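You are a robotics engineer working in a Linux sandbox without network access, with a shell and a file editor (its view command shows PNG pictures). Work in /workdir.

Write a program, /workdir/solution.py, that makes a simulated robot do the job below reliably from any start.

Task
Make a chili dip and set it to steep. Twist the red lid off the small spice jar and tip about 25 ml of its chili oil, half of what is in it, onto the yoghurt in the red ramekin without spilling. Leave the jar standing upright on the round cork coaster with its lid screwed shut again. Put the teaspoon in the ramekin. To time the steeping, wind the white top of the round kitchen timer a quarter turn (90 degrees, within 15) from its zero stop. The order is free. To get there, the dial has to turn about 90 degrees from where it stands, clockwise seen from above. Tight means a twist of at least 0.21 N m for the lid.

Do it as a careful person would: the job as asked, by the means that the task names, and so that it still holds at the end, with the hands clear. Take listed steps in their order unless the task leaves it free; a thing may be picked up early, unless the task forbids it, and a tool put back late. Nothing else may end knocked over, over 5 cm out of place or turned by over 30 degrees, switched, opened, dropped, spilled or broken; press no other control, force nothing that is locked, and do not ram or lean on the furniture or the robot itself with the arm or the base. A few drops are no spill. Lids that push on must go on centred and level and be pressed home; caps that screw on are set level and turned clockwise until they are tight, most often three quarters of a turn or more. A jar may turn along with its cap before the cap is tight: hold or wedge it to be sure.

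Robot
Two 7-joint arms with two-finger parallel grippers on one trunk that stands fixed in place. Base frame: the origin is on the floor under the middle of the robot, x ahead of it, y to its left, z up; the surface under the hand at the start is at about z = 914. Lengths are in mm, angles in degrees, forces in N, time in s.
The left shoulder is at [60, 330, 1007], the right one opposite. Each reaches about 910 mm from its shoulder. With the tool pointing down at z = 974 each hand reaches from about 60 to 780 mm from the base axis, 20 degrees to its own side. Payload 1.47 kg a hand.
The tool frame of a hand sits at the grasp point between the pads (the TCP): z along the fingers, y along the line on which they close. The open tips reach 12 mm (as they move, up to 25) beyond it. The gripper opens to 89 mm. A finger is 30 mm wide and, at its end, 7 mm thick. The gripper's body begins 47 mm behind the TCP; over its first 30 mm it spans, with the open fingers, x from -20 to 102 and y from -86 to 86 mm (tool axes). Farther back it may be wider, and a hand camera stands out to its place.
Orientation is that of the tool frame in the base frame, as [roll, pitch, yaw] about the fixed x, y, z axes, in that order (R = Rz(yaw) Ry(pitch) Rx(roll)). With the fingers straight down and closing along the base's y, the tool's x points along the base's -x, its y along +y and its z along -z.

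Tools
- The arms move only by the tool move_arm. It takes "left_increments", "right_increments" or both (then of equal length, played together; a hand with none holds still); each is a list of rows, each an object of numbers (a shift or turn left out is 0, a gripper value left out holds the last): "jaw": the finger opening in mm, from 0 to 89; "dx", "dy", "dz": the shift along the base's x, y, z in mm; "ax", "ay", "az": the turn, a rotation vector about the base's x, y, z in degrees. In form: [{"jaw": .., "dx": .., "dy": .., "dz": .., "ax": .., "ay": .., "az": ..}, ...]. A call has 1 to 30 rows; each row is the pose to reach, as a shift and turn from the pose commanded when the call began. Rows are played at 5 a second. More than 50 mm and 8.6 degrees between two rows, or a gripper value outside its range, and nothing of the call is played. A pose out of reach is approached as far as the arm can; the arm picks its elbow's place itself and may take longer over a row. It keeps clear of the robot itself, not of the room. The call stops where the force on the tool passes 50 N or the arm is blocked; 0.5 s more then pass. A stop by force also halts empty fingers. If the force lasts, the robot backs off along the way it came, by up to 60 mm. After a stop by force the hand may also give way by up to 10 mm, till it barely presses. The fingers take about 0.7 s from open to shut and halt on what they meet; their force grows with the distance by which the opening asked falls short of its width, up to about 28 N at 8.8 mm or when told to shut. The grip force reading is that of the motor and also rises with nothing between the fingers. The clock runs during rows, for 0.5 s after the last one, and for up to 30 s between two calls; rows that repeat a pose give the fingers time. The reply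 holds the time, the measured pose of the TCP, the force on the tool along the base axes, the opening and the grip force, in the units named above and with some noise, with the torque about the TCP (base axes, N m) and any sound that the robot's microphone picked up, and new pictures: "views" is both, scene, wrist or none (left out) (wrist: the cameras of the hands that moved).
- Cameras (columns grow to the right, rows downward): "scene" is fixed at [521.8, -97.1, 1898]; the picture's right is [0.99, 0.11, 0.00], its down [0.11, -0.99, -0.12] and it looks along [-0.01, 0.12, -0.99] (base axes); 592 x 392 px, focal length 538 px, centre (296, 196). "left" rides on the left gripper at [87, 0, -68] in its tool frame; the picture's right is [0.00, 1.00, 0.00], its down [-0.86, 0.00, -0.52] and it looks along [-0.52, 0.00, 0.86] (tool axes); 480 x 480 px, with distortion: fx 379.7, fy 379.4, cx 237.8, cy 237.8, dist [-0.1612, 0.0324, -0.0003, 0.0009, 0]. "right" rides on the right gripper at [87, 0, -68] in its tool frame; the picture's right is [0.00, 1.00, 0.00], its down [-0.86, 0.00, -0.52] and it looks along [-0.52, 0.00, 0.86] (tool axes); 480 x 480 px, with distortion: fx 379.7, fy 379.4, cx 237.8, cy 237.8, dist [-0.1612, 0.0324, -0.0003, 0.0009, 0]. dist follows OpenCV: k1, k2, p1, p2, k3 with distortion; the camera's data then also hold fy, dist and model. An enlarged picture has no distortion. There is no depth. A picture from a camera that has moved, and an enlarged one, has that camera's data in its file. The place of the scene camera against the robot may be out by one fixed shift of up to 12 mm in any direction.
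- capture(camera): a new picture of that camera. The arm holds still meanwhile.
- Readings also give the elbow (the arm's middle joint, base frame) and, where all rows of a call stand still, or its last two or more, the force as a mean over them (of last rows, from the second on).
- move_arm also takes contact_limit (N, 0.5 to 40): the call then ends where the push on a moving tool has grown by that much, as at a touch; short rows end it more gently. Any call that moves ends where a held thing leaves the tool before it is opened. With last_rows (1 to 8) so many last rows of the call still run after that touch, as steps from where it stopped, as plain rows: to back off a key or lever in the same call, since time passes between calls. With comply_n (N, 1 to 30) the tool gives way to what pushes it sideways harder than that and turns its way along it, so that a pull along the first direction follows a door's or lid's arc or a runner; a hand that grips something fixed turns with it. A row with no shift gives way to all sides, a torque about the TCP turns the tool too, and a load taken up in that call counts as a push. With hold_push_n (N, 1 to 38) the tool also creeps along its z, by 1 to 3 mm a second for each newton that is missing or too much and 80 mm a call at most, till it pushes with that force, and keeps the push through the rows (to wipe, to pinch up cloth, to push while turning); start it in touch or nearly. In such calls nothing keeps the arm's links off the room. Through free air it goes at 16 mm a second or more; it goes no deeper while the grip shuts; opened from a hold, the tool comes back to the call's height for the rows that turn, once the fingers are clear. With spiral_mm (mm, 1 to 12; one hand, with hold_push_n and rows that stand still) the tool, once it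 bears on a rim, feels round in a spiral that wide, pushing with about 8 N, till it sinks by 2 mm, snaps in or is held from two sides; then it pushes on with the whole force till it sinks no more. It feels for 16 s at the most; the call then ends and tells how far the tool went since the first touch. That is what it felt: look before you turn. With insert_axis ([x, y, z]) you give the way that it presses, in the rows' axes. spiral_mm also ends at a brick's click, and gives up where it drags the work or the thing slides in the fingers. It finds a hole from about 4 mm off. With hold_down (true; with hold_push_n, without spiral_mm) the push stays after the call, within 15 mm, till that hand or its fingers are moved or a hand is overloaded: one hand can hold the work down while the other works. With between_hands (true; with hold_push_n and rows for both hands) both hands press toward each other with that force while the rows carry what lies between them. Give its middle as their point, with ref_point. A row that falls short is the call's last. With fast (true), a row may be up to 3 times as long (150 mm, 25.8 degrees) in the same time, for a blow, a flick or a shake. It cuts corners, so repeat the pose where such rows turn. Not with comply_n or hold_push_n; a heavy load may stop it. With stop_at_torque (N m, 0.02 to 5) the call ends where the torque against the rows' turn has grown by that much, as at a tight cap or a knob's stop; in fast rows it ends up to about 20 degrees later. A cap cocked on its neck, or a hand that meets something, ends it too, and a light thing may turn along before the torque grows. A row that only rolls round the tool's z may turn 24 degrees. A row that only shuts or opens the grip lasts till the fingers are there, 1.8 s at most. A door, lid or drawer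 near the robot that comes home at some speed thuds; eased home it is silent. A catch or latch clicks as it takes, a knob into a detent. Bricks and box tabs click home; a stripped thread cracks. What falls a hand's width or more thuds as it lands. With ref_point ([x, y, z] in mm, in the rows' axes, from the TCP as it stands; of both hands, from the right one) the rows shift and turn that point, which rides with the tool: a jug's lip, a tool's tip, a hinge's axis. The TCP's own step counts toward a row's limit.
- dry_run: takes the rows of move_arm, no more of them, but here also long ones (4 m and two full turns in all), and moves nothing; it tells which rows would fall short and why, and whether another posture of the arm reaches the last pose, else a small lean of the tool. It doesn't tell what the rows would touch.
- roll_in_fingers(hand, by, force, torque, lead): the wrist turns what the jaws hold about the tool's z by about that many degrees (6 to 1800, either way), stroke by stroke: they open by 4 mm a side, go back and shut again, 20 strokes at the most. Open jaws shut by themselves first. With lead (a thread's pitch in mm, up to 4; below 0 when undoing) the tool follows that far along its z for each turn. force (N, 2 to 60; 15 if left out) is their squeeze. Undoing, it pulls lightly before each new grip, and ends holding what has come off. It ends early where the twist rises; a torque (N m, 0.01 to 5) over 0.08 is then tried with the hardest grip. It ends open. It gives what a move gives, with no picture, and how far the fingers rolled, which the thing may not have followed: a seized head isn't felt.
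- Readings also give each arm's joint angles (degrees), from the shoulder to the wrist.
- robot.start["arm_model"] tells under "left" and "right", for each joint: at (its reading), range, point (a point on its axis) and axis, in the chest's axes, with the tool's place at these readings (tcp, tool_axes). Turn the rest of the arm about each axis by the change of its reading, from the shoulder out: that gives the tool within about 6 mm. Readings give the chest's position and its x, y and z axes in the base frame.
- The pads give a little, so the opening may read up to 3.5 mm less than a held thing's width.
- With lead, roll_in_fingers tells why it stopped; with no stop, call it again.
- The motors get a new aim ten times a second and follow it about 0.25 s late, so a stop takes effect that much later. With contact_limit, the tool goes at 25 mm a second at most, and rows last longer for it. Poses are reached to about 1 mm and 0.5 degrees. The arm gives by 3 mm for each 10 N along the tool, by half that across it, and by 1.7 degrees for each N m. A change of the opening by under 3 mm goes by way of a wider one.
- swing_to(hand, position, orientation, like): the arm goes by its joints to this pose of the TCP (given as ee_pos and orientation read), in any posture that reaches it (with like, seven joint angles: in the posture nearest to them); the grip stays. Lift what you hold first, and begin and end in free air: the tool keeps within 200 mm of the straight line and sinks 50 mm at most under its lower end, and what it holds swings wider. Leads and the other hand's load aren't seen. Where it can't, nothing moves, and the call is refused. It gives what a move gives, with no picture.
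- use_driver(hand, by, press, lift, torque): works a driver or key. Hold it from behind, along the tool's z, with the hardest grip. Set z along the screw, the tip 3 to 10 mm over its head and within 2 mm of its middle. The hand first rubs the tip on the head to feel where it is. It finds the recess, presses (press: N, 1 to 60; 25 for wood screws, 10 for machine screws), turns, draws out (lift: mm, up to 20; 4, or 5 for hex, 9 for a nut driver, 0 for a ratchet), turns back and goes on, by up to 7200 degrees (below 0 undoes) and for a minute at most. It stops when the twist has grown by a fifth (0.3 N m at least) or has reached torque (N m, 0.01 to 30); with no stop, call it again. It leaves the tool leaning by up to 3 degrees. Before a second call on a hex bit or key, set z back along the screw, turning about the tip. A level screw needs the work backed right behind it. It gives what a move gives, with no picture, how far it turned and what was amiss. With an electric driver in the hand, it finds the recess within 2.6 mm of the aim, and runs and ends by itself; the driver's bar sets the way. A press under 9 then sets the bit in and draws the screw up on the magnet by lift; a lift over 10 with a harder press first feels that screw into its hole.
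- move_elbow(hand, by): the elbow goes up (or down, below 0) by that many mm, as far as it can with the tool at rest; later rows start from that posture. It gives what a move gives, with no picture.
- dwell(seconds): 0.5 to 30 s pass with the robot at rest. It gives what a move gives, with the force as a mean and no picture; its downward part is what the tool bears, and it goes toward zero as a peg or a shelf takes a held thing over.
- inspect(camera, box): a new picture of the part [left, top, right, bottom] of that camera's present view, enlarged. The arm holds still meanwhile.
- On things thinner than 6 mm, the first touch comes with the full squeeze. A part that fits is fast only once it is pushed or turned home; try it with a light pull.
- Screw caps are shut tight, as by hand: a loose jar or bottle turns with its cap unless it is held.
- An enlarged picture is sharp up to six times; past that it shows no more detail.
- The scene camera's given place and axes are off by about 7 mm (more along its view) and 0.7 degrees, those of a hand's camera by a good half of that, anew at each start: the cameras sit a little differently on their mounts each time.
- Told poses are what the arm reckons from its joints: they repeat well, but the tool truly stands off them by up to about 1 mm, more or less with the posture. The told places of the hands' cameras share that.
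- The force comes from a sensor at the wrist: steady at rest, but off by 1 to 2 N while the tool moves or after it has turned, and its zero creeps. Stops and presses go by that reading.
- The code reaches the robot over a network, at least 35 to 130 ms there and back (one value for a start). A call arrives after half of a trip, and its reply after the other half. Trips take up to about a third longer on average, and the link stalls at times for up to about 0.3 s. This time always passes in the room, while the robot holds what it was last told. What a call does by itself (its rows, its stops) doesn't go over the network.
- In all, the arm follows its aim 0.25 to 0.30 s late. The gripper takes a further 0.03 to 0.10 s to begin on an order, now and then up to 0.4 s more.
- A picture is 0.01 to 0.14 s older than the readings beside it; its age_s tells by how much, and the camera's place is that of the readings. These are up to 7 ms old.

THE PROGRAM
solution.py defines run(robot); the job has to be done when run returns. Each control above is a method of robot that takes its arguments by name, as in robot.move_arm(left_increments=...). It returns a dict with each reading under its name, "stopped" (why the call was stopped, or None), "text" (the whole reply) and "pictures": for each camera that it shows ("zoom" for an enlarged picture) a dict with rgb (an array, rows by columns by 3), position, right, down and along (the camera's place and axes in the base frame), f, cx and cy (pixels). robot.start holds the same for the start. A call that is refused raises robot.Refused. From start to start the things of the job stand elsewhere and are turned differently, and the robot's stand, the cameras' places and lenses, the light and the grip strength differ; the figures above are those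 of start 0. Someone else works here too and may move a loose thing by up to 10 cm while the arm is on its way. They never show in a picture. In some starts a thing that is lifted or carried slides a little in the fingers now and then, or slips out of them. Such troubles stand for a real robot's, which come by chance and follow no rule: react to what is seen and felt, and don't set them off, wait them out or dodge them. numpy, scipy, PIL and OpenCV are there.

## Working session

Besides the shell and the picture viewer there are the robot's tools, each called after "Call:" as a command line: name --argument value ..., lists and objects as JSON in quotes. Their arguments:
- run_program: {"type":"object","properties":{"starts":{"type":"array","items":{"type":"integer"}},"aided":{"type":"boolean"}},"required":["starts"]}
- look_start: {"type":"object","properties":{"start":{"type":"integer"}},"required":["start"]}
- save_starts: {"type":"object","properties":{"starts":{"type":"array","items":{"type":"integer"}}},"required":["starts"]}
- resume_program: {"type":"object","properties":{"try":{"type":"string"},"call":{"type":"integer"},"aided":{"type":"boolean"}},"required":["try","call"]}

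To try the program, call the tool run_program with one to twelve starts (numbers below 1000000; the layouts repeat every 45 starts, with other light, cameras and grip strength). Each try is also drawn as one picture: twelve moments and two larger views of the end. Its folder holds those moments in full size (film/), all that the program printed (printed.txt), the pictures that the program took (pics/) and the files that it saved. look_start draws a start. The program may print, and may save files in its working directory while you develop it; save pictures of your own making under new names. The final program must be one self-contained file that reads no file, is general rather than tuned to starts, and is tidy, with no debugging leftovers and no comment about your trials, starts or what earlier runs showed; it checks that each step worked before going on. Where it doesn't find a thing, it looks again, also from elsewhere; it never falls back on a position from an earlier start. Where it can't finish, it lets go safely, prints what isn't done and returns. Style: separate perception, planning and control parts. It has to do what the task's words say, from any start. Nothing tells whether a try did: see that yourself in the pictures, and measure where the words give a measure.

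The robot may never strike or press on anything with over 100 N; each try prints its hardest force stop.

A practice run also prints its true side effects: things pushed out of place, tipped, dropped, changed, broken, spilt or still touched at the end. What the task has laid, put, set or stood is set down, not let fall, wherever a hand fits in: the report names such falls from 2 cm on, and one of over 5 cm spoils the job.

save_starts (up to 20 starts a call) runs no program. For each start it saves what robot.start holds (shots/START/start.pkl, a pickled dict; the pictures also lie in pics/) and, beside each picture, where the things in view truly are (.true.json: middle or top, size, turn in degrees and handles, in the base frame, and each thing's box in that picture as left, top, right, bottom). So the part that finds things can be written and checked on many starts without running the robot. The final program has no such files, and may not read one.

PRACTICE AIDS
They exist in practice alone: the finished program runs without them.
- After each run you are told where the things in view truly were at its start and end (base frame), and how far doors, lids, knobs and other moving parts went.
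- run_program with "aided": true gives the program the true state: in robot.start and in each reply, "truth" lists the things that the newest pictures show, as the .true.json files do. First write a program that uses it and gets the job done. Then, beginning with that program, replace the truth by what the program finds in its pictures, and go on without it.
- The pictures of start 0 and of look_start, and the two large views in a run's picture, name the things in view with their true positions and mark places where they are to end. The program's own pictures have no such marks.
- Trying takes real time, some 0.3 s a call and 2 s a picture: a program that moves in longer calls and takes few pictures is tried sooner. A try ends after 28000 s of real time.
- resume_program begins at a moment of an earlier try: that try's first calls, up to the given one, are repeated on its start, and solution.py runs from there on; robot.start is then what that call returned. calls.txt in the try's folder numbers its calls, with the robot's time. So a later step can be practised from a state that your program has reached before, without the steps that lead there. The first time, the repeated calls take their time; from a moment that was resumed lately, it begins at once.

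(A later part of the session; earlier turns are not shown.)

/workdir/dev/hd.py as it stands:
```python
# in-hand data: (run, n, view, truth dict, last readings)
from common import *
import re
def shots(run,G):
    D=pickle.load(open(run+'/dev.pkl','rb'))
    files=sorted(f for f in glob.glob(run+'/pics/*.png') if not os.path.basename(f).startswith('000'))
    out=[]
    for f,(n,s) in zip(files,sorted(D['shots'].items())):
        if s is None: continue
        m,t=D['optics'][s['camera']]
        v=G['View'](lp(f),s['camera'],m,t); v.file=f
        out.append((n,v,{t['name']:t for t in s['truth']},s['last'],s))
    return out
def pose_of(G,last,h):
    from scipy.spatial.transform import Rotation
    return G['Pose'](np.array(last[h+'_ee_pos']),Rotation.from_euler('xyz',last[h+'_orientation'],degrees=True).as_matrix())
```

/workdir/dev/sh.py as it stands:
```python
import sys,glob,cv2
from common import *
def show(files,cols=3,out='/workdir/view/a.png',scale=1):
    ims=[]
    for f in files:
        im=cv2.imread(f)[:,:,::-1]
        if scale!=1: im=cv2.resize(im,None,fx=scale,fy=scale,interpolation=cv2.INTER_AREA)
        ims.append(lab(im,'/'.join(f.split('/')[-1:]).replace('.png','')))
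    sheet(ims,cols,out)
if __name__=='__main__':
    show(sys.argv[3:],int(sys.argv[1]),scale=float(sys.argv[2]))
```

```bash
cd /workdir && cat src/p2_things.py src/p3_measure.py; cat dev/log.py; cat dev/build.sh dev/ed.py
```

```text
# ======================================================================================
# Perception: the things of the job
# ======================================================================================

JAR_RADIUS, JAR_LIP, JAR_TOP = 21.5, 100.0, 103.0
LID_RADIUS, LID_FOOT, LID_MIDDLE, NECK_RADIUS = 19.5, 85.0, 94.0, 16.5
RAMEKIN_RADIUS, RAMEKIN_INSIDE, RAMEKIN_TOP = 45.0, 37.5, 46.0
TIMER_RADIUS, DIAL_FOOT, TIMER_TOP = 31.0, 34.0, 62.0
COASTER_RADIUS, COASTER_TOP = 50.0, 6.0
JAR_RINGS = ((3, JAR_RADIUS), (72, JAR_RADIUS), (JAR_TOP - 0.5, LID_RADIUS))
JAR_WHEN_LYING = Pose(JAR_RADIUS * UP, turn([0, 90, 0]))
# Along the spoon from its middle toward the bowl: place, half width, height.
SPOON_PROFILE = np.array([(-70, 2, 2), (-66, 5.2, 2), (-45, 5, 3.5), (-20, 3.8, 7.5),
                          (0, 2.7, 11), (18, 2.5, 13), (25, 5, 12), (34, 12, 11),
                          (46, 14.5, 11), (58, 12.5, 11), (66, 8, 11), (70, 2, 11)], float)
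NEAR_SIDE, FAR_SIDE = (-45, -15, 15, 45), (100, 140, 180, 220, 260)
FLANKS, ALL_ROUND = (90, 270), (0, 60, 120, 180, 240, 300)


@dataclass(frozen=True, eq=False)
class Patch:
    """Spots on or beside a thing that show a colour, or that do not."""
    colour: str
    shown: bool
    spots: np.ndarray


@dataclass(frozen=True, eq=False)
class Thing:
    """A thing's looks. Its frame lies on what it rests on; the x of a round thing faces the
    camera. outline(view, pose) gives the line, in that frame, where its colour ends."""
    name: str
    is_round: bool
    patches: tuple
    colour: str
    outline: object
    reaches: tuple = (7.0, 4.0, 2.0)


def around(radii, heights, bearings):
    return np.array([radius * heading(bearing) + height * UP
                     for radius in radii for height in heights for bearing in bearings])


def lattice(*axes):
    return np.array(list(itertools.product(*axes)), float)


def along_spoon(places, widths, beyond=0.0):
    """Spots at these places along the spoon, at shares of its half width and a bit beyond."""
    half, height = (np.interp(places, SPOON_PROFILE[:, 0], SPOON_PROFILE[:, k]) for k in (1, 2))
    return np.concatenate([np.column_stack([places, share * (half + beyond), height])
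                           for share in widths])


def resampled(corners, spacing=2.5):
    corners = np.vstack([corners, corners[:1]])
    travelled = np.r_[0, np.cumsum(np.linalg.norm(np.diff(corners, axis=0), axis=1))]
    stops = np.arange(0, travelled[-1] - spacing / 2, spacing)
    return np.stack([np.interp(stops, travelled, values) for values in corners.T], -1)


def ring_outline(rings, frame=Pose(np.zeros(3), np.eye(3))):
    """The outline of rings (height, radius) round the z of a frame within the thing."""
    points = frame.to_base(np.concatenate(
        [around([radius], [height], range(0, 360, 6)) for height, radius in rings]))

    def outline(view, pose):
        local = (pose.to_base(points) - view.position) @ view.axes
        flat = (1000 * local[:, :2] / np.maximum(local[:, 2:], 1.0)).astype(np.float32)
        return resampled(points[cv2.convexHull(flat, returnPoints=False).ravel()])
    return outline


def spoon_outline(view, pose):
    return resampled(np.vstack([SPOON_PROFILE, SPOON_PROFILE[::-1] * [1, -1, 1]]))


JAR = Thing("jar", True, (
    Patch("red", True, around((5, 14), [JAR_TOP], ALL_ROUND)),
    Patch("red", False, around([26], [JAR_TOP], FAR_SIDE)),
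    Patch("jar", True, around([19], (15, 35, 55), (-30, 0, 30))),
    Patch("red", False, around([29], (20, 45, 70, 95), FLANKS))),
    "jar", ring_outline(JAR_RINGS))
LYING_JAR = Thing("jar", False, (
    Patch("red", True, lattice((89, 94, 99), (-12, 0, 12), [JAR_RADIUS + 8])),
    Patch("jar", True, lattice((8, 18, 24, 30, 45, 62), (-15, 0, 15), [JAR_RADIUS + 5])),
    Patch("red", False, lattice((10, 40, 65, 78, 95), (-31, 31), [JAR_RADIUS])),
    Patch("red", False, lattice((-20, 123), (-10, 10), [JAR_RADIUS])),
    Patch("jar", False, lattice((77, 80), (-19, 0, 19), [JAR_RADIUS + 5]))),
    "jar", ring_outline(JAR_RINGS, JAR_WHEN_LYING))
RAMEKIN = Thing("ramekin", True, (
    Patch("white", True, around((36, 39), [RAMEKIN_TOP], FAR_SIDE)),
    Patch("red", False, around((12, 36), [RAMEKIN_TOP], ALL_ROUND)),
    Patch("red", True, around([44], (15, 24, 33), NEAR_SIDE)),
    Patch("white", False, around([50], [RAMEKIN_TOP], ALL_ROUND))),
    "white", ring_outline([(RAMEKIN_TOP, 43.5)]))
TIMER = Thing("timer", True, (
    Patch("white", True, around((8, 22), [TIMER_TOP - 2], ALL_ROUND)),
    Patch("white", False, around([37], [TIMER_TOP - 6], FAR_SIDE)),
    Patch("jar", False, around([37], [DIAL_FOOT - 6], NEAR_SIDE + FLANKS)),
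    Patch("white", True, around([27], [TIMER_TOP - 12], NEAR_SIDE + FLANKS))),
    "white", ring_outline([(DIAL_FOOT, TIMER_RADIUS), (53, TIMER_RADIUS), (TIMER_TOP, 24)]))
COASTER = Thing("coaster", True, (
    Patch("cork", True, around((15, 30), [COASTER_TOP], ALL_ROUND)),
    Patch("cork", True, around([43], [COASTER_TOP], NEAR_SIDE + FAR_SIDE)),
    Patch("cork", False, around([58], [COASTER_TOP], NEAR_SIDE + FAR_SIDE))),
    "cork", ring_outline([(COASTER_TOP - 1, COASTER_RADIUS)]))
SPOON = Thing("teaspoon", False, (
    Patch("steel", True, along_spoon((36, 46, 58), (-0.6, 0, 0.6))),
    Patch("steel", True, along_spoon(np.arange(-62, 20, 9), [0])),
    Patch("steel", False, along_spoon(np.arange(-62, 12, 12), [1], 7)),
    Patch("steel", False, along_spoon(np.arange(-62, 12, 12), [-1], 7)),
    Patch("steel", False, np.vstack([along_spoon((30, 46, 62), (-1, 1), 10),
                                     along_spoon((-78, 79), [0])]))),
    "steel", spoon_outline, (3.5, 2.5, 2.0))
# As the camera of the hand that holds them sees them: the jar from below, the lid from above.
HELD_JAR = Thing("jar", True, (), "oil",
                 ring_outline([(0, 15), (0.5, 17.3), (1.8, 19.2), (3.7, 20.5), (6, 21), (72, 21)]),
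                 (12.0, 6.0, 3.0, 1.5, 0.8))
HELD_LID = Thing("lid", True, (), "red",
                 ring_outline([(LID_FOOT, 18.85), (JAR_TOP - 0.5, 18.85)]), (9.0, 5.0, 2.5, 1.5))


def likeness(thing, view, feet, ahead=None):
    """How well the view shows the thing at each foot, and how much of it is in view."""
    if thing.is_round:
        ahead = (view.position - feet) * [1, 1, 0]
        ahead /= np.maximum(np.linalg.norm(ahead, axis=1, keepdims=True), 1e-6)
    frames = np.stack([ahead, np.cross(UP, ahead), np.broadcast_to(UP, ahead.shape)], 1)
    fit, share = np.ones(len(feet)), np.ones(len(feet))
    for patch in thing.patches:
        values, seen = view.read(patch.colour, feet[:, None] + patch.spots @ frames)
        agree = values if patch.shown else 1 - values
        fit *= ((agree * seen).sum(1) + 0.1) / (seen.sum(1) + 0.2)
        share = np.minimum(share, seen.mean(1))
    return fit, share


def joint_likeness(thing, views, feet, ahead):
    """The likeness over all views, of which those that show more of the thing count more."""
    total, weights = np.zeros(len(feet)), np.full(len(feet), 0.25)
    for view in views:
        near = view.inside(view.project(feet + thing.patches[0].spots[0, 2] * UP), -60)
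        if near.any():
            fit, share = likeness(thing, view, feet[near], ahead[near])
            weight = share ** 2 * (0.3 + fit)
            total[near] += fit * weight
            weights[near] += weight
    return total / weights


def find_edges(view, colour, points, reach):
    """Where a colour ends near each point of an outline: the pixel, the outward direction,
    whether the colour does end there, and whether that can be seen."""
    pixels = view.project(points)
    tangents = np.roll(pixels, -1, 0) - np.roll(pixels, 1, 0)
    normals = tangents[:, ::-1] * [1, -1] / (np.linalg.norm(tangents, axis=1)[:, None] + 1e-9)
    normals *= np.sign(((pixels - pixels.mean(0)) * normals).sum())
    span = max(2.5, reach / view.mm_per_pixel(points.mean(0)))
    lines = pixels[:, None] + normals[:, None] * np.linspace(-span, span, 16)[:, None]
    values = sample(view.colours[colour], lines)
    inner, outer = values[:, :3].mean(1), values[:, -3:].mean(1)
    seen = view.clear(lines).all(1)
    filled = np.clip((values - outer[:, None]) / np.maximum(inner - outer, 0.1)[:, None], 0, 1)
    edges = pixels + normals * span * (2 * filled.mean(1) - 1)[:, None]
    return edges, normals, seen & (inner - outer > 0.45), seen


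def fit_outline(thing, views, placed, slack):
    """Adjust the values that place a thing until its outline lies on its colour's edges.
    placed(values) gives its pose, and slack tells how far from zero each value may be.
    Returns the pose and the share of the outline in view that agrees with it."""
    values, agreed = np.zeros(len(slack)), 0.0
    for reach in thing.reaches:
        pose, sightings, in_view = placed(values), [], 0
        for view in views:
            points = thing.outline(view, pose)
            edges, normals, found, seen = find_edges(view, thing.colour, pose.to_base(points),
                                                     reach)
            in_view += seen.sum()
            if found.sum() >= 5:
                scale = view.mm_per_pixel(pose.to_base(points.mean(0)))
                sightings.append((view, points[found], edges[found], normals[found] * scale))
        if not sightings:
            return pose, 0.0

        def gaps(trial):
            moved = placed(trial)
            misses = [((view.project(moved.to_base(points)) - edges) * normals).sum(1)
                      for view, points, edges, normals in sightings]
            return np.concatenate(misses + [trial / slack])

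        result = least_squares(gaps, values, loss="cauchy", f_scale=reach / 3, x_scale=slack,
                               max_nfev=12)
        values = result.x
        agreed = (np.abs(result.fun[:-len(slack)]) < 1.5).sum() / max(in_view, 30)
    return placed(values), agreed


def guesses_for(thing, views, area, floor):
    """Feet and headings at which the thing's first patch would fall on its colour."""
    first, cell = thing.patches[0], 4.0
    middle = first.spots.mean(0) * ([0, 0, 1] if thing.is_round else 1)
    size = 2 * round(np.linalg.norm(first.spots - middle, axis=1).max() / cell) + 1
    grid = level_grid(area, floor, cell)
    filled, counted = np.zeros(grid.shape[:2]), np.full(grid.shape[:2], 0.2)
    for view in views:
        values, seen = view.read(first.colour, grid + middle[2] * UP)
        filled += cv2.blur((values * seen).astype(np.float32), (size, size))
        counted += seen
    filled /= counted
    if thing.is_round:
        feet = grid[filled > 0.15][:30000]
        return feet, np.tile(heading(0), (len(feet), 1))
    apart = filled - cv2.blur(filled, (3 * size,) * 2)
    peaks = (apart >= ndimage.maximum_filter(apart, 5) - 0.06) & (apart > 0.12)
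    places = grid[peaks][np.argsort(-apart[peaks])[:400]]
    ahead = np.tile([heading(yaw) for yaw in range(0, 360, 5)], (len(places), 1))
    return np.repeat(places, 72, 0) - middle[0] * ahead, ahead


def refit(thing, views, place):
    """The thing's pose fitted near a place, and the share of its outline that agrees."""
    def placed(values):
        return Pose(place.p + at_height(values, 0), turn([0, 0, values[2:].sum()]) @ place.R)
    return fit_outline(thing, views, placed, np.full(2 if thing.is_round else 3, 5.0))


def refit_held(thing, view, tool, held):
    """The pose in the tool frame of a thing that may have slid along the pads, or None."""
    def fit_from(start):
        return fit_outline(thing, [view], lambda values: tool.carrying(start.shifted(values)),
                           np.array([8.0, 1.0, 8.0]))

    pose, agreed = max((fit_from(held.shifted([slide, 0.0, 0.0])) for slide in (0.0, -7.0, 7.0)),
                       key=lambda fit: fit[1])
    return Pose(tool.to_local(pose.p) * [1, 0, 1], held.R) if agreed > 0.3 else None


def find(thing, views, area=THING_AREA, floor=COUNTER_Z):
    """The pose of the thing where the views show it, or None."""
    feet, ahead = guesses_for(thing, views, area, floor)
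    scores = joint_likeness(thing, views, feet, ahead)
    best, best_score = None, 0.13
    for _ in range(3):
        if len(scores) == 0 or scores.max() < 0.15:
            break
        foot, direction = feet[scores.argmax()], ahead[scores.argmax()]
        scores[np.linalg.norm(feet - foot, axis=1) < 25] = 0
        useful = [view for view in views
                  if np.prod(likeness(thing, view, foot[None], direction[None])) > 0.1]
        pose, agreed = refit(thing, useful, Pose(foot, turn([0, 0, yaw_of(direction)])))
        score = agreed * joint_likeness(thing, views, pose.p[None], pose.R.T[:1])[0]
        if score > best_score:
            best, best_score = pose, score
    return best


# ======================================================================================
# Perception: clutter, leaves, oil level and timer scale
# ======================================================================================

CLUTTER_AREA = ((330.0, 940.0), (-560.0, 560.0))
LEAF_LEVEL, LEAF_TIPS, CROWN_HEIGHT = COUNTER_Z + 130.0, 55.0, 160.0
OIL_PER_MM = math.pi * RAMEKIN_INSIDE ** 2 / 1000


def clutter_columns(views, cell=10.0):
    """What stands on the counter, as columns (x, y, radius, top): all that is left when the
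    space through which the views see the bare counter is carved away."""
    grid = level_grid(CLUTTER_AREA, COUNTER_Z, cell)
    tops, filled = np.zeros(grid.shape[:2]), np.zeros(grid.shape[:2])
    for count, height in enumerate(np.arange(12.0, 170.0, 12.0), 1):
        readings = [view.read("counter", grid + height * UP) for view in views]
        bare = sum((values > 0.9) & seen for values, seen in readings)
        witnesses = sum(seen for _, seen in readings)
        solid = (bare <= 0.2 * witnesses) & (witnesses >= 2)
        filled += solid
        tops[solid & (filled >= 0.6 * count)] = height + 6
    tops = ndimage.grey_opening(tops, 2)
    solid = tops > 20
    return np.column_stack([grid[solid][:, :2], np.full(solid.sum(), 1.2 * cell),
                            COUNTER_Z + tops[solid]])


@dataclass
class Crown:
    """The space of a plant's green leaves, as planes (normal, offset) round a middle. Their
    pale tips reach beyond it."""
    planes: np.ndarray
    middle: np.ndarray

    def depth(self, points):
        """How far the deepest of the points is in among the leaves."""
        outside = (points @ self.planes[:, :3].T + self.planes[:, 3]).max(-1)
        return np.maximum(LEAF_TIPS - outside.min(-1), 0.0)


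NO_CROWN = Crown(np.array([[0.0, 0.0, 0.0, LEAF_TIPS]]), np.zeros(3))


def plant_crown(views):
    """The crown over the broadest patch, above the things of the job, that the views agree
    to be green."""
    grid = level_grid(CLUTTER_AREA, LEAF_LEVEL, 10.0)
    readings = [view.read("leaves", grid) for view in views]
    green = sum((values > 0.06) & seen for values, seen in readings)
    labels, count = ndimage.label((green >= 2) & (green >= 0.6 * sum(seen for _, seen in readings)))
    patch = max((grid[labels == label] for label in range(1, count + 1)), key=len, default=[])
    if len(patch) < 170:
        return NO_CROWN
    middle = patch.mean(0)
    top = middle + 0.6 * (patch - middle) + CROWN_HEIGHT * UP
    return Crown(ConvexHull(np.vstack([patch, top])).equations, middle)


def wall_strip(view, foot, radius, bearings, heights):
    """The picture unrolled from an upright cylinder: one row a height, one column a bearing."""
    rim = radius * np.array([heading(bearing) for bearing in bearings])
    pixels = view.project(foot + rim + np.asarray(heights)[:, None, None] * UP)
    return sample(view.rgb.astype(np.float32), pixels)


def fill_height(view, ramekin):
    """How high the contents stand on the ramekin's far wall: below that they are paler and
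    more yellow than the shaded wall."""
    heights = np.arange(33.0, 11.0, -0.1)
    bearings = yaw_of(ramekin.p - view.position) + np.arange(-50, 50, 0.5)
    strip = wall_strip(view, ramekin.p, RAMEKIN_INSIDE, bearings, heights)
    paleness = np.log(np.maximum(strip @ np.float32([1, 1, -1]), 0) + 10)
    steps = ndimage.gaussian_filter(paleness, (3, 2), order=(1, 0))
    first = np.argmax(steps > 0.7 * steps.max(0), axis=0)
    return float(np.median(heights[first]))


def handle_over_rim(view, ramekin):
    """Whether the spoon's handle stands out over the ramekin's rim."""
    radii = np.arange(56.0, 84.0, 3.0)
    lines = np.array([[[radius, aside, RAMEKIN_TOP + 0.5 * (radius - 40)] for radius in radii]
                      for aside in (0.0, -11.0, 11.0)])
    spots = np.array([lines @ turn([0, 0, bearing]).T for bearing in range(0, 360, 2)])
    values, seen = view.read("steel", ramekin.p + spots)
    middle, left, right = values.mean(2).T
    return bool(((middle - np.maximum(left, right)) * seen.all((1, 2))).max() > 0.35)


def index_mark(view, timer):
    """The bearing of the red mark on the timer's base, or None if this view doesn't show it."""
    bearings = yaw_of(view.position - timer.p) + np.arange(-55, 55, 0.5)
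    strip = wall_strip(view, timer.p, TIMER_RADIUS, bearings, np.arange(24.0, 32.0, 0.5))
    tones = np.log((strip.mean(0) + 8) / (view.tint + 8))
    redness = ndimage.gaussian_filter1d(tones[:, 0] - tones[:, 1], 1.5)
    redness -= ndimage.median_filter(redness, 41, mode="nearest")
    return float(bearings[redness.argmax()]) if redness.max() > 0.3 else None


def dial_reading(view, timer, mark, expected):
    """How far the dial stands from its zero. Its numerals lie every 60 degrees, so this is
    the reading nearest to the expected one."""
    bearings = yaw_of(view.position - timer.p) + np.arange(-50, 50, 0.5)
    strip = wall_strip(view, timer.p, TIMER_RADIUS, bearings, np.arange(41.5, 52.0, 0.25))
    light = np.log(strip.mean(2) + 8)
    ink = np.maximum(ndimage.grey_closing(light, (1, 21)) - light - 0.1, 0).mean(0)
    phase = np.angle(ink @ np.exp(6j * np.radians(bearings - mark)), deg=True) / 6
    return expected + (-phase - expected + 30) % 60 - 30


# ---- development logging (not part of the final program)
import pickle as _pk, traceback as _tb, time as _tm
np.set_printoptions(precision=1, suppress=True, linewidth=250)
_EVERY = False; _L = open('log.txt', 'w'); _J = {}
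def _log(*a): print(*a, file=_L, flush=True)
def _fmt(x):
    if isinstance(x, Pose): return f"P{x.p}y{x.yaw:.0f}s{x.swing[:2]}" if x.R[2,2] < 0.7 else f"P{x.p}y{yaw_of(x.R[:,0]):.0f}z{x.R[:,2]*57.3}"
    if isinstance(x, (Thing, Arm)): return x.name
    if isinstance(x, Option): return f"opt({x.cost:.0f} {_fmt(x.pose)} w{winding_of(x.hand,x.pose):.0f} m{reach_margin(x.hand,x.pose):.0f})"
    if isinstance(x, list) and x and isinstance(x[0], (tuple, View)): return '.'
    if isinstance(x, (tuple, list)): return '(' + ','.join(_fmt(v) for v in x[:4]) + ')'
    if isinstance(x, (float, np.floating)): return f"{x:.2f}"
    if isinstance(x, (View, Work, Counter)) or callable(x): return '.'
    return str(x)[:80].replace('\n',' ')
class _Robot:
    def __init__(s, r): s.r, s.n, s.last, s.start, s.Refused = r, 0, r.start, r.start, r.Refused
    def __getattr__(s, name):
        f = getattr(s.r, name)
        def call(**kw):
            rep = f(**kw); s.n += 1
            if 'left_ee_pos' in rep: s.last = rep
            extra = [x[:160] for x in rep['text'].split('\n') if not x.startswith(('t:', 'left_', 'right_', 'chest', 'every row', 'left joints', 'right joints', 'taken', 'picture'))]
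            if name == 'move_arm':
                h = 'left' if 'left_increments' in kw else 'right'; o = {k: v for k, v in kw.items() if 'incre' not in k}
                _log(f"   {s.n} t{rep['t']:.0f} {h[0]} n{len(kw[h+'_increments'])} {o or ''} p{rep[h+'_ee_pos']} o{rep[h+'_orientation']} F{rep[h+'_ft_force']} T{rep[h+'_ft_torque']} w{rep[h+'_gripper_width']} j7 {rep[h+'_joint angles'][6]}", *extra)
            elif name == 'dry_run':
                if extra: _log(f"   {s.n} dry", *extra)
            elif name == 'dwell':
                if kw['seconds'] > 0.5: _log(f"   {s.n} dwell LF{rep['left_ft_force']} LT{rep['left_ft_torque']} RF{rep['right_ft_force']} RT{rep['right_ft_torque']}", *extra)
            else:
                _log(f"   {s.n} {name} {kw['camera']} t{s.last['t']:.0f}")
                _J.setdefault('shots', {})[s.n] = dict(name=name, camera=kw['camera'], truth=rep.get('truth') or [], last={k: v for k, v in s.last.items() if k not in ('pictures', 'text', 'truth')}, loads={a.name: a.load and (a.load.name, a.load.pose.p, a.load.pose.R) for a in _J['rig'].arms.values()})
            if name != 'dry_run':
                j = _J.get('rig'); T = rep.get('truth') or []
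                if name in ('move_arm', 'dwell'):
                    T = []
                    if name == 'move_arm' and rep.get('truth') is not None or name == 'move_arm' and 'truth' in s.start:
                        P = Pose(np.array(rep[h + '_ee_pos']), Rotation.from_euler('xyz', rep[h + '_orientation'], degrees=True).as_matrix())
                        d = j.crown.depth(P.to_base(hand_points(rep[h + '_gripper_width'])))
                        if d > 0:
                            _log(f"      in leaves {d:.0f}"); T = s.r.capture(camera='scene').get('truth') or []; s.n += 1; _J.setdefault('shots', {})[s.n] = None
                for t in T:
                    c = np.array(t['centre']); old = _J.setdefault('at', {}).get(t['name']); held = False
                    for arm in j.arms.values():
                        P = Pose(np.array(s.last[arm.name + '_ee_pos']), Rotation.from_euler('xyz', s.last[arm.name + '_orientation'], degrees=True).as_matrix())
                        loc = P.to_local(c)
                        if arm.load and t['name'].split()[-1] == arm.load.name.split()[-1]:
                            exp = arm.load.pose.to_base([0, 0, {'spice jar': 50, 'lid': 94, 'teaspoon': 7, 'kitchen timer': 17}[t['name']]]); et = angle_between(P.carrying(arm.load.pose).R[:, 2], UP)
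                            _log(f"      {'SLID' if np.linalg.norm(loc - exp) > 2.5 or abs(t.get('tilt') - et) > 2 else 'held'} {t['name']} in {arm.name} off {loc - exp} tilt {t.get('tilt')} expected {et:.0f}"); held = True
                        elif arm.load and t['name'] == 'lid' and arm.load.name == 'jar': held = True
                    if old is not None and not held and np.linalg.norm(old - c) > 2.5 and 'grass' not in t['name'] and t['name'] != 'dial': _log(f"      MOVED {t['name']} {old} -> {c} tilt {t.get('tilt')}")
                    if t['name'] == 'dial' and t.get('now'): _log(f"      dial {t['now']}")
                    if t['name'] == 'kitchen timer' and abs(wrap(t['yaw'] - _J.setdefault('tyaw', t['yaw']))) > 1: _log("      timer yaw", wrap(t['yaw'] - _J['tyaw']))
                    if 'grass' in t['name'] and abs(t.get('now', 0) - _J.setdefault('lv', {}).get(str(t.get('axis')), 0)) > 4: _log(f"      leaves {t['now']}"); _J['lv'][str(t.get('axis'))] = t.get('now', 0)
                    if 'vase' in t['name'] and t.get('tilt'): _log('      VASE tilt', t['tilt'])
                    _J['at'][t['name']] = c
            return rep
        return call
def _wrap(owner, name, loud=False):
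    f = getattr(owner, name) if owner else globals()[name]
    static = owner and isinstance(owner.__dict__[name], staticmethod)
    def g(*a, **k):
        head = f"{name}({', '.join(_fmt(x) for x in a if _fmt(x) != '.')})"
        if loud: _log('>', head)
        try: r = f(*a, **k)
        except Exception as e:
            if e is not _J.get('err'): _log('!', name, repr(e))
            _J['err'] = e; raise
        if r is not None or not loud: _log('<', name if loud or name in _QUIET else head, '=', _fmt(r))
        return r
    if owner: setattr(owner, name, staticmethod(g) if static else g)
    else: globals()[name] = g
_QUIET = ('choose', 'twist', 'read_level', 'lid_offset')
for _c in (Work, JarWork, SpoonWork, TimerWork):
    for _n, _f in list(_c.__dict__.items()):
        if not _n.startswith('_') and (callable(_f) or isinstance(_f, staticmethod)): _wrap(_c, _n, _n not in _QUIET)
for _n in ('note', 'note_near', 'clear_look'): _wrap(Counter, _n)
for _n in ('look_round', 'tour'): _wrap(Counter, _n, True)
for _n in ('handle_over_rim', 'index_mark', 'dial_reading', 'calibrate_mounts', 'open_spot'): _wrap(None, _n)
_rh = refit_held
def refit_held(thing, view, tool, held):
    r = _rh(thing, view, tool, held); _log('< refit_held', thing.name, held.p, '->', r and r.p); return r
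_ri = Rig.__init__
def _ri2(s, r): _ri(s, r); _J['rig'] = s
Rig.__init__ = _ri2
_ci = Counter.__init__
def _ci2(s, r): _ci(s, r); _J['counter'] = s
Counter.__init__ = _ci2
_run = run
def run(robot):
    r = _Robot(robot); t0 = _tm.process_time()
    try: _run(r)
    except Exception:
        _log(_tb.format_exc()); print('CRASH', _tb.format_exc().split(chr(10))[-2][:150])
    _pk.dump(dict(shots=_J.get('shots'), optics={a.name: (a.mount, a.tint) for a in _J['rig'].arms.values()}, clutter=_J['counter'].clutter, crown=(_J['rig'].crown.planes, _J['rig'].crown.middle)), open('dev.pkl', 'wb'))
    print('sim time', r.last['t'], 'calls', r.n, 'cpu', round(_tm.process_time() - t0))
#!/bin/bash
cd /workdir; cat src/p*.py > solution.py; [ "$1" = final ] || cat dev/log.py "$@" >> solution.py; python3 -c "import solution"
def sub(path,old,new,count=1):
    path='/workdir/'+path; s=open(path).read(); assert old in s,(path,old); open(path,'w').write(s.replace(old,new) if count==0 else s.replace(old,new,count))
def between(path,start,end,new):
    path='/workdir/'+path; s=open(path).read(); a=s.index(start); b=s.index(end,a+1) if end else len(s); open(path,'w').write(s[:a]+new+s[b:])
```

```bash
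cd /workdir && ls runs | tail -30; grep -n "slide_to" runs/023_start37/log.txt | head; awk '/> wind\(\)/{f=1} f' runs/023_start37/log.txt | cut -c1-260 | head -70
```

```text
017_start8
017_start9
018_start1
018_start10
018_start11
018_start12
018_start13
018_start14
018_start20
018_start3
018_start43
018_start5
018_start6
018_start7
019_start10
019_start13
019_start20
019_start3
019_start43
019_start6
020_start3
021_start3
022_start16
022_start3
022_start39
022_start43
023_start24
023_start32
023_start37
023_start39
451:> slide_to([360. 220. 914.])
545:> slide_to([522.4 300.8 914. ])
> wind()
< open_spot(P[522.4 300.8 914. ]y0z[ 0.   0.  57.3], Obstacles(columns=array([[ 560. , -330. ,   12. , 1004. ],        [ 560. , -320.) = [360. 220. 914.]
> slide_to([360. 220. 914.])
> approach(timer, (.,.))
< choose = (left,opt(35 P[516.  296.9 973. ]y31s[ -0. -30.] w36 m307))
   306 t613 l n14  p[468.8, 268.1, 1068.4] o[-179.9, 29.8, -148.8] F[-1.4, 1.1, 0.7] T[-0.19, -0.12, -0.13] w88.8 j7 -115.2
      in leaves 14
   309 capture left t614
< note(timer) = P[523.2 301.9 914. ]y0z[ 0.   0.  57.3]
< note_near(timer) = P[523.2 301.9 914. ]y0z[ 0.   0.  57.3]
   310 t616 l n2  p[468.7, 268.4, 1068.6] o[-179.9, 29.8, -148.8] F[-1.7, 1.0, 0.5] T[-0.16, -0.18, -0.13] w80.1 j7 -115.2
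      in leaves 17
   312 t620 l n16 {'contact_limit': 6.0} p[501.7, 289.2, 1003.6] o[-179.9, 29.8, -148.8] F[0.1, 0.0, 0.2] T[0.0, 0.02, 0.0] w80.1 j7 -113.4
      in leaves 41
      leaves 6.1
      leaves 0.1
   315 capture left t621
      leaves 6.0
< note(timer) = P[523.2 301.9 914. ]y0z[ 0.   0.  57.3]
< note_near(timer) = P[523.2 301.9 914. ]y0z[ 0.   0.  57.3]
< approach = (left,P[516.8 298.  973. ]y31s[ -0. -30.])
> grasp(left, P[516.8 298.  973. ]y31s[ -0. -30.], dial, 62.00)
   316 t623 l n8 {'contact_limit': 6.0} p[516.8, 298.5, 973.9] o[-179.9, 29.8, -148.9] F[-0.3, -0.7, 0.3] T[-0.03, -0.03, -0.04] w80.1 j7 -112.2
      in leaves 33
      MOVED kitchen timer [522. 302. 931.] -> [528. 304. 931.] tilt 0
      timer yaw 3.0
      leaves 12.1
      leaves 7.3
   318 t625 l n3  p[516.5, 297.4, 975.6] o[-179.6, 30.0, -148.9] F[0.6, -1.3, 2.6] T[-0.09, -0.14, -0.1] w61.9 j7 -112.2
      in leaves 35
      dial 0.8
      MOVED kitchen timer [528. 304. 931.] -> [532. 307. 931.] tilt 0
      timer yaw -2.0
      leaves 12.9
      leaves 8.0
   320 t626 l n2  p[516.9, 298.8, 979.0] o[180.0, 29.7, -148.9] F[0.1, -0.1, -1.9] T[0.01, 0.04, 0.01] w61.9 j7 -112.9
      in leaves 38
      dial 0.7
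      SLID kitchen timer in left off [-8.1  0.1  6.9] tilt 0 expected 0
      leaves 8.0
   322 t634 l n19 {'contact_limit': 5.0} p[353.2, 216.4, 979.0] o[-180.0, 29.7, -149.0] F[0.1, -0.1, -1.6] T[-0.01, 0.05, 0.01] w61.9 j7 -98.6
   323 t636 l n8 {'contact_limit': 3.0} p[353.9, 216.7, 975.8] o[179.9, 29.7, -149.0] F[-0.1, 0.0, -1.9] T[-0.01, 0.0, 0.0] w61.9 j7 -98.4 stopped in row 6 (left hand): the force on the tool changed by as much as was asked; the commanded pose now lies on the r
   324 t637 l n2  p[354.0, 216.7, 975.9] o[179.9, 29.7, -149.0] F[0.0, 0.2, -0.1] T[-0.02, 0.01, 0.0] w80.1 j7 -98.4
   325 t640 l n11  p[306.5, 187.7, 1071.4] o[-180.0, 29.7, -149.0] F[0.2, 0.0, 0.0] T[-0.01, 0.03, 0.01] w80.1 j7 -100.2
   327 capture left t641
      dial 0.7
      MOVED kitchen timer [532. 308. 935.] -> [369. 226. 931.] tilt 0
      timer yaw -2.0
< note(coaster) = None
< note_near(coaster) = P[614.1 128.3 914. ]y0z[ 0.   0.  57.3]
< note(jar) = None
< note_near(jar) = None
< note(timer) = P[369.8 225.8 914. ]y0z[ 0.   0.  57.3]
< note_near(timer) = P[369.8 225.8 914. ]y0z[ 0.   0.  57.3]
   328 t645 l n14  p[269.7, 400.3, 1249.7] o[179.8, 0.1, -109.9] F[0.3, -0.8, -0.5] T[0.12, 0.05, 0.0] w80.1 j7 -106.9
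> turn_dial(96.00)
> approach(timer, (.,.))
< choose = (left,opt(7 P[369.8 225.8 975. ]y106s[0. 0.] w125 m307))
   330 t648 l n10  p[369.1, 225.6, 1069.5] o[179.7, 0.2, -73.3] F[0.1, -0.7, -1.0] T[0.11, 0.02, 0.0] w88.8 j7 -55.7
   332 capture left t649
      dial 0.7
      timer yaw -2.0
< note(timer) = P[368.9 225.6 914. ]y0z[ 0.   0.  57.3]
< note_near(timer) = P[368.9 225.6 914. ]y0z[ 0.   0.  57.3]
   333 t650 l n2  p[369.0, 225.7, 1070.0] o[179.8, 0.1, -73.4] F[0.7, -0.7, -1.0] T[0.11, 0.1, 0.01] w88.8 j7 -55.8
   334 t654 l n14 {'contact_limit': 6.0} p[368.2, 225.7, 1002.8] o[179.8, 0.1, -73.4] F[0.0, -0.2, 0.1] T[0.03, -0.01, -0.01] w88.8 j7 -55.7
   336 capture left t655
      dial 0.7
      timer yaw -2.0
< note(timer) = P[368.9 225.7 914. ]y0z[ 0.   0.  57.3]
```

```bash
cd /workdir && awk '/> put_back\(\)/{f=1} f' runs/023_start32/log.txt | cut -c1-260 | head -50; echo ------; awk '/> wind\(\)/{f=1} f' runs/023_start32/log.txt | cut -c1-260 | head -40
```

```text
> put_back()
> slide_to([506.6 286.6 914. ])
> approach(timer, (.,.))
< choose = (right,opt(26 P[370.7  95.7 973. ]y18s[ -0. -30.] w35 m245))
   260 t472 r n21  p[317.7, 78.4, 1068.5] o[-179.9, 30.1, -161.7] F[-0.2, -0.1, 0.4] T[0.0, -0.01, 0.0] w88.9 j7 -123.0
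   262 capture right t473
      dial 91.6
< note(coaster) = P[636.4 197.8 914. ]y0z[ 0.   0.  57.3]
< note_near(coaster) = P[636.4 197.8 914. ]y0z[ 0.   0.  57.3]
< note(jar) = P[642.1 199.7 920. ]y0z[ 0.   0.  57.3]
< note_near(jar) = P[642.1 199.7 920. ]y0z[ 0.   0.  57.3]
< note(timer) = P[380.1  98.4 914. ]y0z[ 0.   0.  57.3]
< note_near(timer) = P[380.1  98.4 914. ]y0z[ 0.   0.  57.3]
   263 t474 r n2  p[317.8, 78.2, 1068.6] o[-179.9, 30.1, -161.7] F[-0.2, -0.1, 0.4] T[0.01, 0.0, 0.0] w80.0 j7 -123.0
   264 t478 r n16 {'contact_limit': 6.0} p[356.6, 90.4, 1003.1] o[-179.9, 30.0, -161.8] F[-0.1, -0.1, -0.3] T[0.02, -0.03, 0.0] w80.0 j7 -119.0
   266 capture right t479
      dial 90.9
< note(coaster) = P[640.2 199.9 914. ]y0z[ 0.   0.  57.3]
< note_near(coaster) = P[640.2 199.9 914. ]y0z[ 0.   0.  57.3]
< note(jar) = None
< note_near(jar) = P[642.1 199.7 920. ]y0z[ 0.   0.  57.3]
< note(timer) = P[380.3  98.4 914. ]y0z[ 0.   0.  57.3]
< note_near(timer) = P[380.3  98.4 914. ]y0z[ 0.   0.  57.3]
< approach = (right,P[373.2  96.1 973. ]y18s[ -0. -30.])
> grasp(right, P[373.2  96.1 973. ]y18s[ -0. -30.], dial, 62.00)
   267 t482 r n8 {'contact_limit': 6.0} p[372.9, 95.5, 972.9] o[-179.9, 30.1, -161.7] F[-0.4, -0.2, 0.3] T[0.02, -0.03, 0.01] w80.0 j7 -116.2
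   268 t483 r n3  p[372.8, 95.7, 973.3] o[-179.9, 30.1, -161.6] F[-0.3, -0.3, 0.5] T[0.04, -0.01, 0.04] w62.0 j7 -116.2
   269 t484 r n2  p[373.1, 95.6, 978.2] o[-179.9, 30.0, -161.7] F[0.1, 0.1, -1.6] T[-0.01, 0.04, 0.01] w62.0 j7 -117.0
   270 t494 r n23 {'contact_limit': 5.0} p[499.0, 284.0, 979.1] o[-179.9, 30.0, -161.7] F[-0.8, -0.7, -1.9] T[-0.01, 0.03, 0.0] w62.0 j7 -123.5
      in leaves 19
      dial 89.4
      held kitchen timer in right off [ 1.1  0.1 -0.5] tilt 0 expected 0
      timer yaw -2.0
      leaves 38.8
      MOVED round vase [718. 408. 989.] -> [725. 413. 992.] tilt 6
      VASE tilt 6
   272 t496 r n8 {'contact_limit': 3.0} p[499.0, 284.0, 973.4] o[-179.9, 30.1, -161.7] F[-0.9, -0.5, 0.2] T[0.0, -0.04, 0.01] w62.0 j7 -123.0 stopped in row 8 (right hand): the force on the tool changed by as much as was asked; the commanded pose now lies on t
      in leaves 21
      dial 89.1
      held kitchen timer in right off [ 1.3  0.1 -0.3] tilt 0 expected 0
      timer yaw -3.0
      leaves 41.6
      MOVED round vase [725. 413. 992.] -> [720. 409. 990.] tilt 2
      VASE tilt 2
   274 t498 r n2  p[499.9, 284.4, 973.3] o[-179.9, 30.1, -161.7] F[-0.2, -0.3, 0.0] T[0.04, -0.03, 0.01] w80.0 j7 -123.1
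      in leaves 23
      dial 88.9
      MOVED kitchen timer [505. 286. 931.] -> [492. 280. 931.] tilt 0
      leaves 33.8
   276 t500 r n11  p[446.7, 267.2, 1069.0] o[-179.9, 30.2, -161.7] F[0.3, -0.1, 0.2] T[0.0, 0.05, 0.01] w80.0 j7 -123.4
------
> wind()
< open_spot(P[506.6 286.6 914. ]y0z[ 0.   0.  57.3], Obstacles(columns=array([[ 560. , -330. ,   12. , 1052. ],        [ 560. , -320.) = [380. 100. 914.]
> slide_to([380. 100. 914.])
> approach(timer, (.,.))
< choose = (right,opt(26 P[499.5 284.2 973. ]y19s[ -0. -30.] w35 m30))
   205 t382 r n22  p[447.4, 266.5, 1068.3] o[-179.9, 30.1, -160.8] F[-0.1, -0.2, -0.5] T[0.03, -0.06, 0.01] w88.9 j7 -124.6
   207 capture right t383
< note(coaster) = P[639.1 198.5 914. ]y0z[ 0.   0.  57.3]
< note_near(coaster) = P[639.1 198.5 914. ]y0z[ 0.   0.  57.3]
< note(jar) = None
< note_near(jar) = None
< note(timer) = P[508.8 285.9 914. ]y0z[ 0.   0.  57.3]
< note_near(timer) = P[508.8 285.9 914. ]y0z[ 0.   0.  57.3]
   208 t384 r n2  p[447.5, 266.4, 1068.3] o[-179.9, 30.1, -160.9] F[-0.1, -0.1, -0.3] T[0.01, -0.03, 0.0] w79.6 j7 -124.6
   209 t388 r n16 {'contact_limit': 6.0} p[485.6, 277.6, 1003.3] o[-179.9, 30.1, -160.9] F[0.2, 0.3, 0.0] T[-0.04, 0.02, -0.01] w79.6 j7 -124.3
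      in leaves 16
   212 capture right t389
< note(coaster) = None
< note_near(coaster) = P[639.1 198.5 914. ]y0z[ 0.   0.  57.3]
< note(jar) = None
< note_near(jar) = None
< note(timer) = P[508.7 286.1 914. ]y0z[ 0.   0.  57.3]
< note_near(timer) = P[508.7 286.1 914. ]y0z[ 0.   0.  57.3]
< approach = (right,P[501.6 283.6 973. ]y19s[ -0. -30.])
> grasp(right, P[501.6 283.6 973. ]y19s[ -0. -30.], dial, 62.00)
   213 t392 r n7 {'contact_limit': 6.0} p[502.0, 283.7, 973.3] o[-179.9, 30.1, -160.9] F[0.2, 0.0, -0.3] T[0.01, 0.0, 0.01] w79.6 j7 -124.3
      in leaves 25
   215 t393 r n3  p[501.8, 283.8, 973.2] o[179.9, 30.1, -160.9] F[0.3, -0.4, -0.1] T[0.06, 0.04, 0.01] w62.0 j7 -124.3
      in leaves 24
      dial 0.2
   217 t394 r n2  p[501.7, 283.8, 978.1] o[180.0, 30.0, -160.9] F[0.3, -0.1, -1.9] T[0.01, 0.03, 0.02] w62.0 j7 -124.7
      in leaves 23
      dial 0.2
      held kitchen timer in right off [ 1.6  0.3 -0.8] tilt 0 expected 0
   219 t404 r n23 {'contact_limit': 5.0} p[373.7, 97.5, 979.0] o[180.0, 30.0, -160.9] F[0.1, 0.1, -1.8] T[-0.03, 0.03, -0.01] w62.0 j7 -118.2
   220 t406 r n8 {'contact_limit': 3.0} p[373.1, 97.9, 973.2] o[179.9, 30.1, -161.0] F[0.0, -0.6, 0.5] T[0.09, 0.04, 0.04] w62.0 j7 -117.3 stopped in row 7 (right hand): the force on the tool changed by as much as was asked; the commanded pose now lies on the 
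   221 t407 r n2  p[373.1, 97.9, 973.2] o[179.9, 30.1, -161.0] F[0.3, -0.4, 0.3] T[0.05, 0.07, 0.04] w80.0 j7 -117.3
   222 t410 r n12  p[321.0, 79.8, 1069.0] o[179.9, 30.1, -160.9] F[-0.3, -0.4, 0.3] T[0.05, -0.01, 0.03] w80.0 j7 -124.8
   224 capture right t411
      dial 0.5
```

```bash
cd /workdir && cat dev/pk.py; ls runs/023_start32 runs/023_start32/pics | tail -40
```

```text
# show pictures by my call number: pk.py run:n run:n ...
import sys
from hd import *
from sh import show
def fileof(run,n):
    run='/workdir/runs/'+run; D=pickle.load(open(run+'/dev.pkl','rb'))
    files=sorted(f for f in glob.glob(run+'/pics/*.png') if not os.path.basename(f).startswith('000'))
    return files[sorted(D['shots']).index(n)]
if __name__=='__main__':
    a=sys.argv[1:]; cols=int(a[0]); sc=float(a[1])
    show([fileof(x.split(':')[0],int(n)) for x in a[2:] for n in x.split(':')[1].split(',')],cols,scale=sc)
245_scene.json
245_scene.png
247_right.json
247_right.png
249_scene.json
249_scene.png
251_scene.json
251_scene.png
253_scene.json
253_scene.png
259_right.json
259_right.png
265_left.json
265_left.png
269_left.json
269_left.png
283_left.json
283_left.png
284_zoom.json
284_zoom.png
288_left.json
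288_left.png
289_zoom.json
289_zoom.png
293_left.json
293_left.png
294_zoom.json
294_zoom.png
300_right.json
300_right.png
304_right.json
304_right.png
310_scene.json
310_scene.png
312_scene.json
312_scene.png
314_scene.json
314_scene.png
317_right.json
317_right.png
```

```bash
cd /workdir/dev && python3 pk.py 3 0.9 023_start32:207,212,214,271,273,275 && ls ../view
```

```text
a.png
b.png
scenes0.png
scenes1.png
scenes2.png
scenes3.png
```

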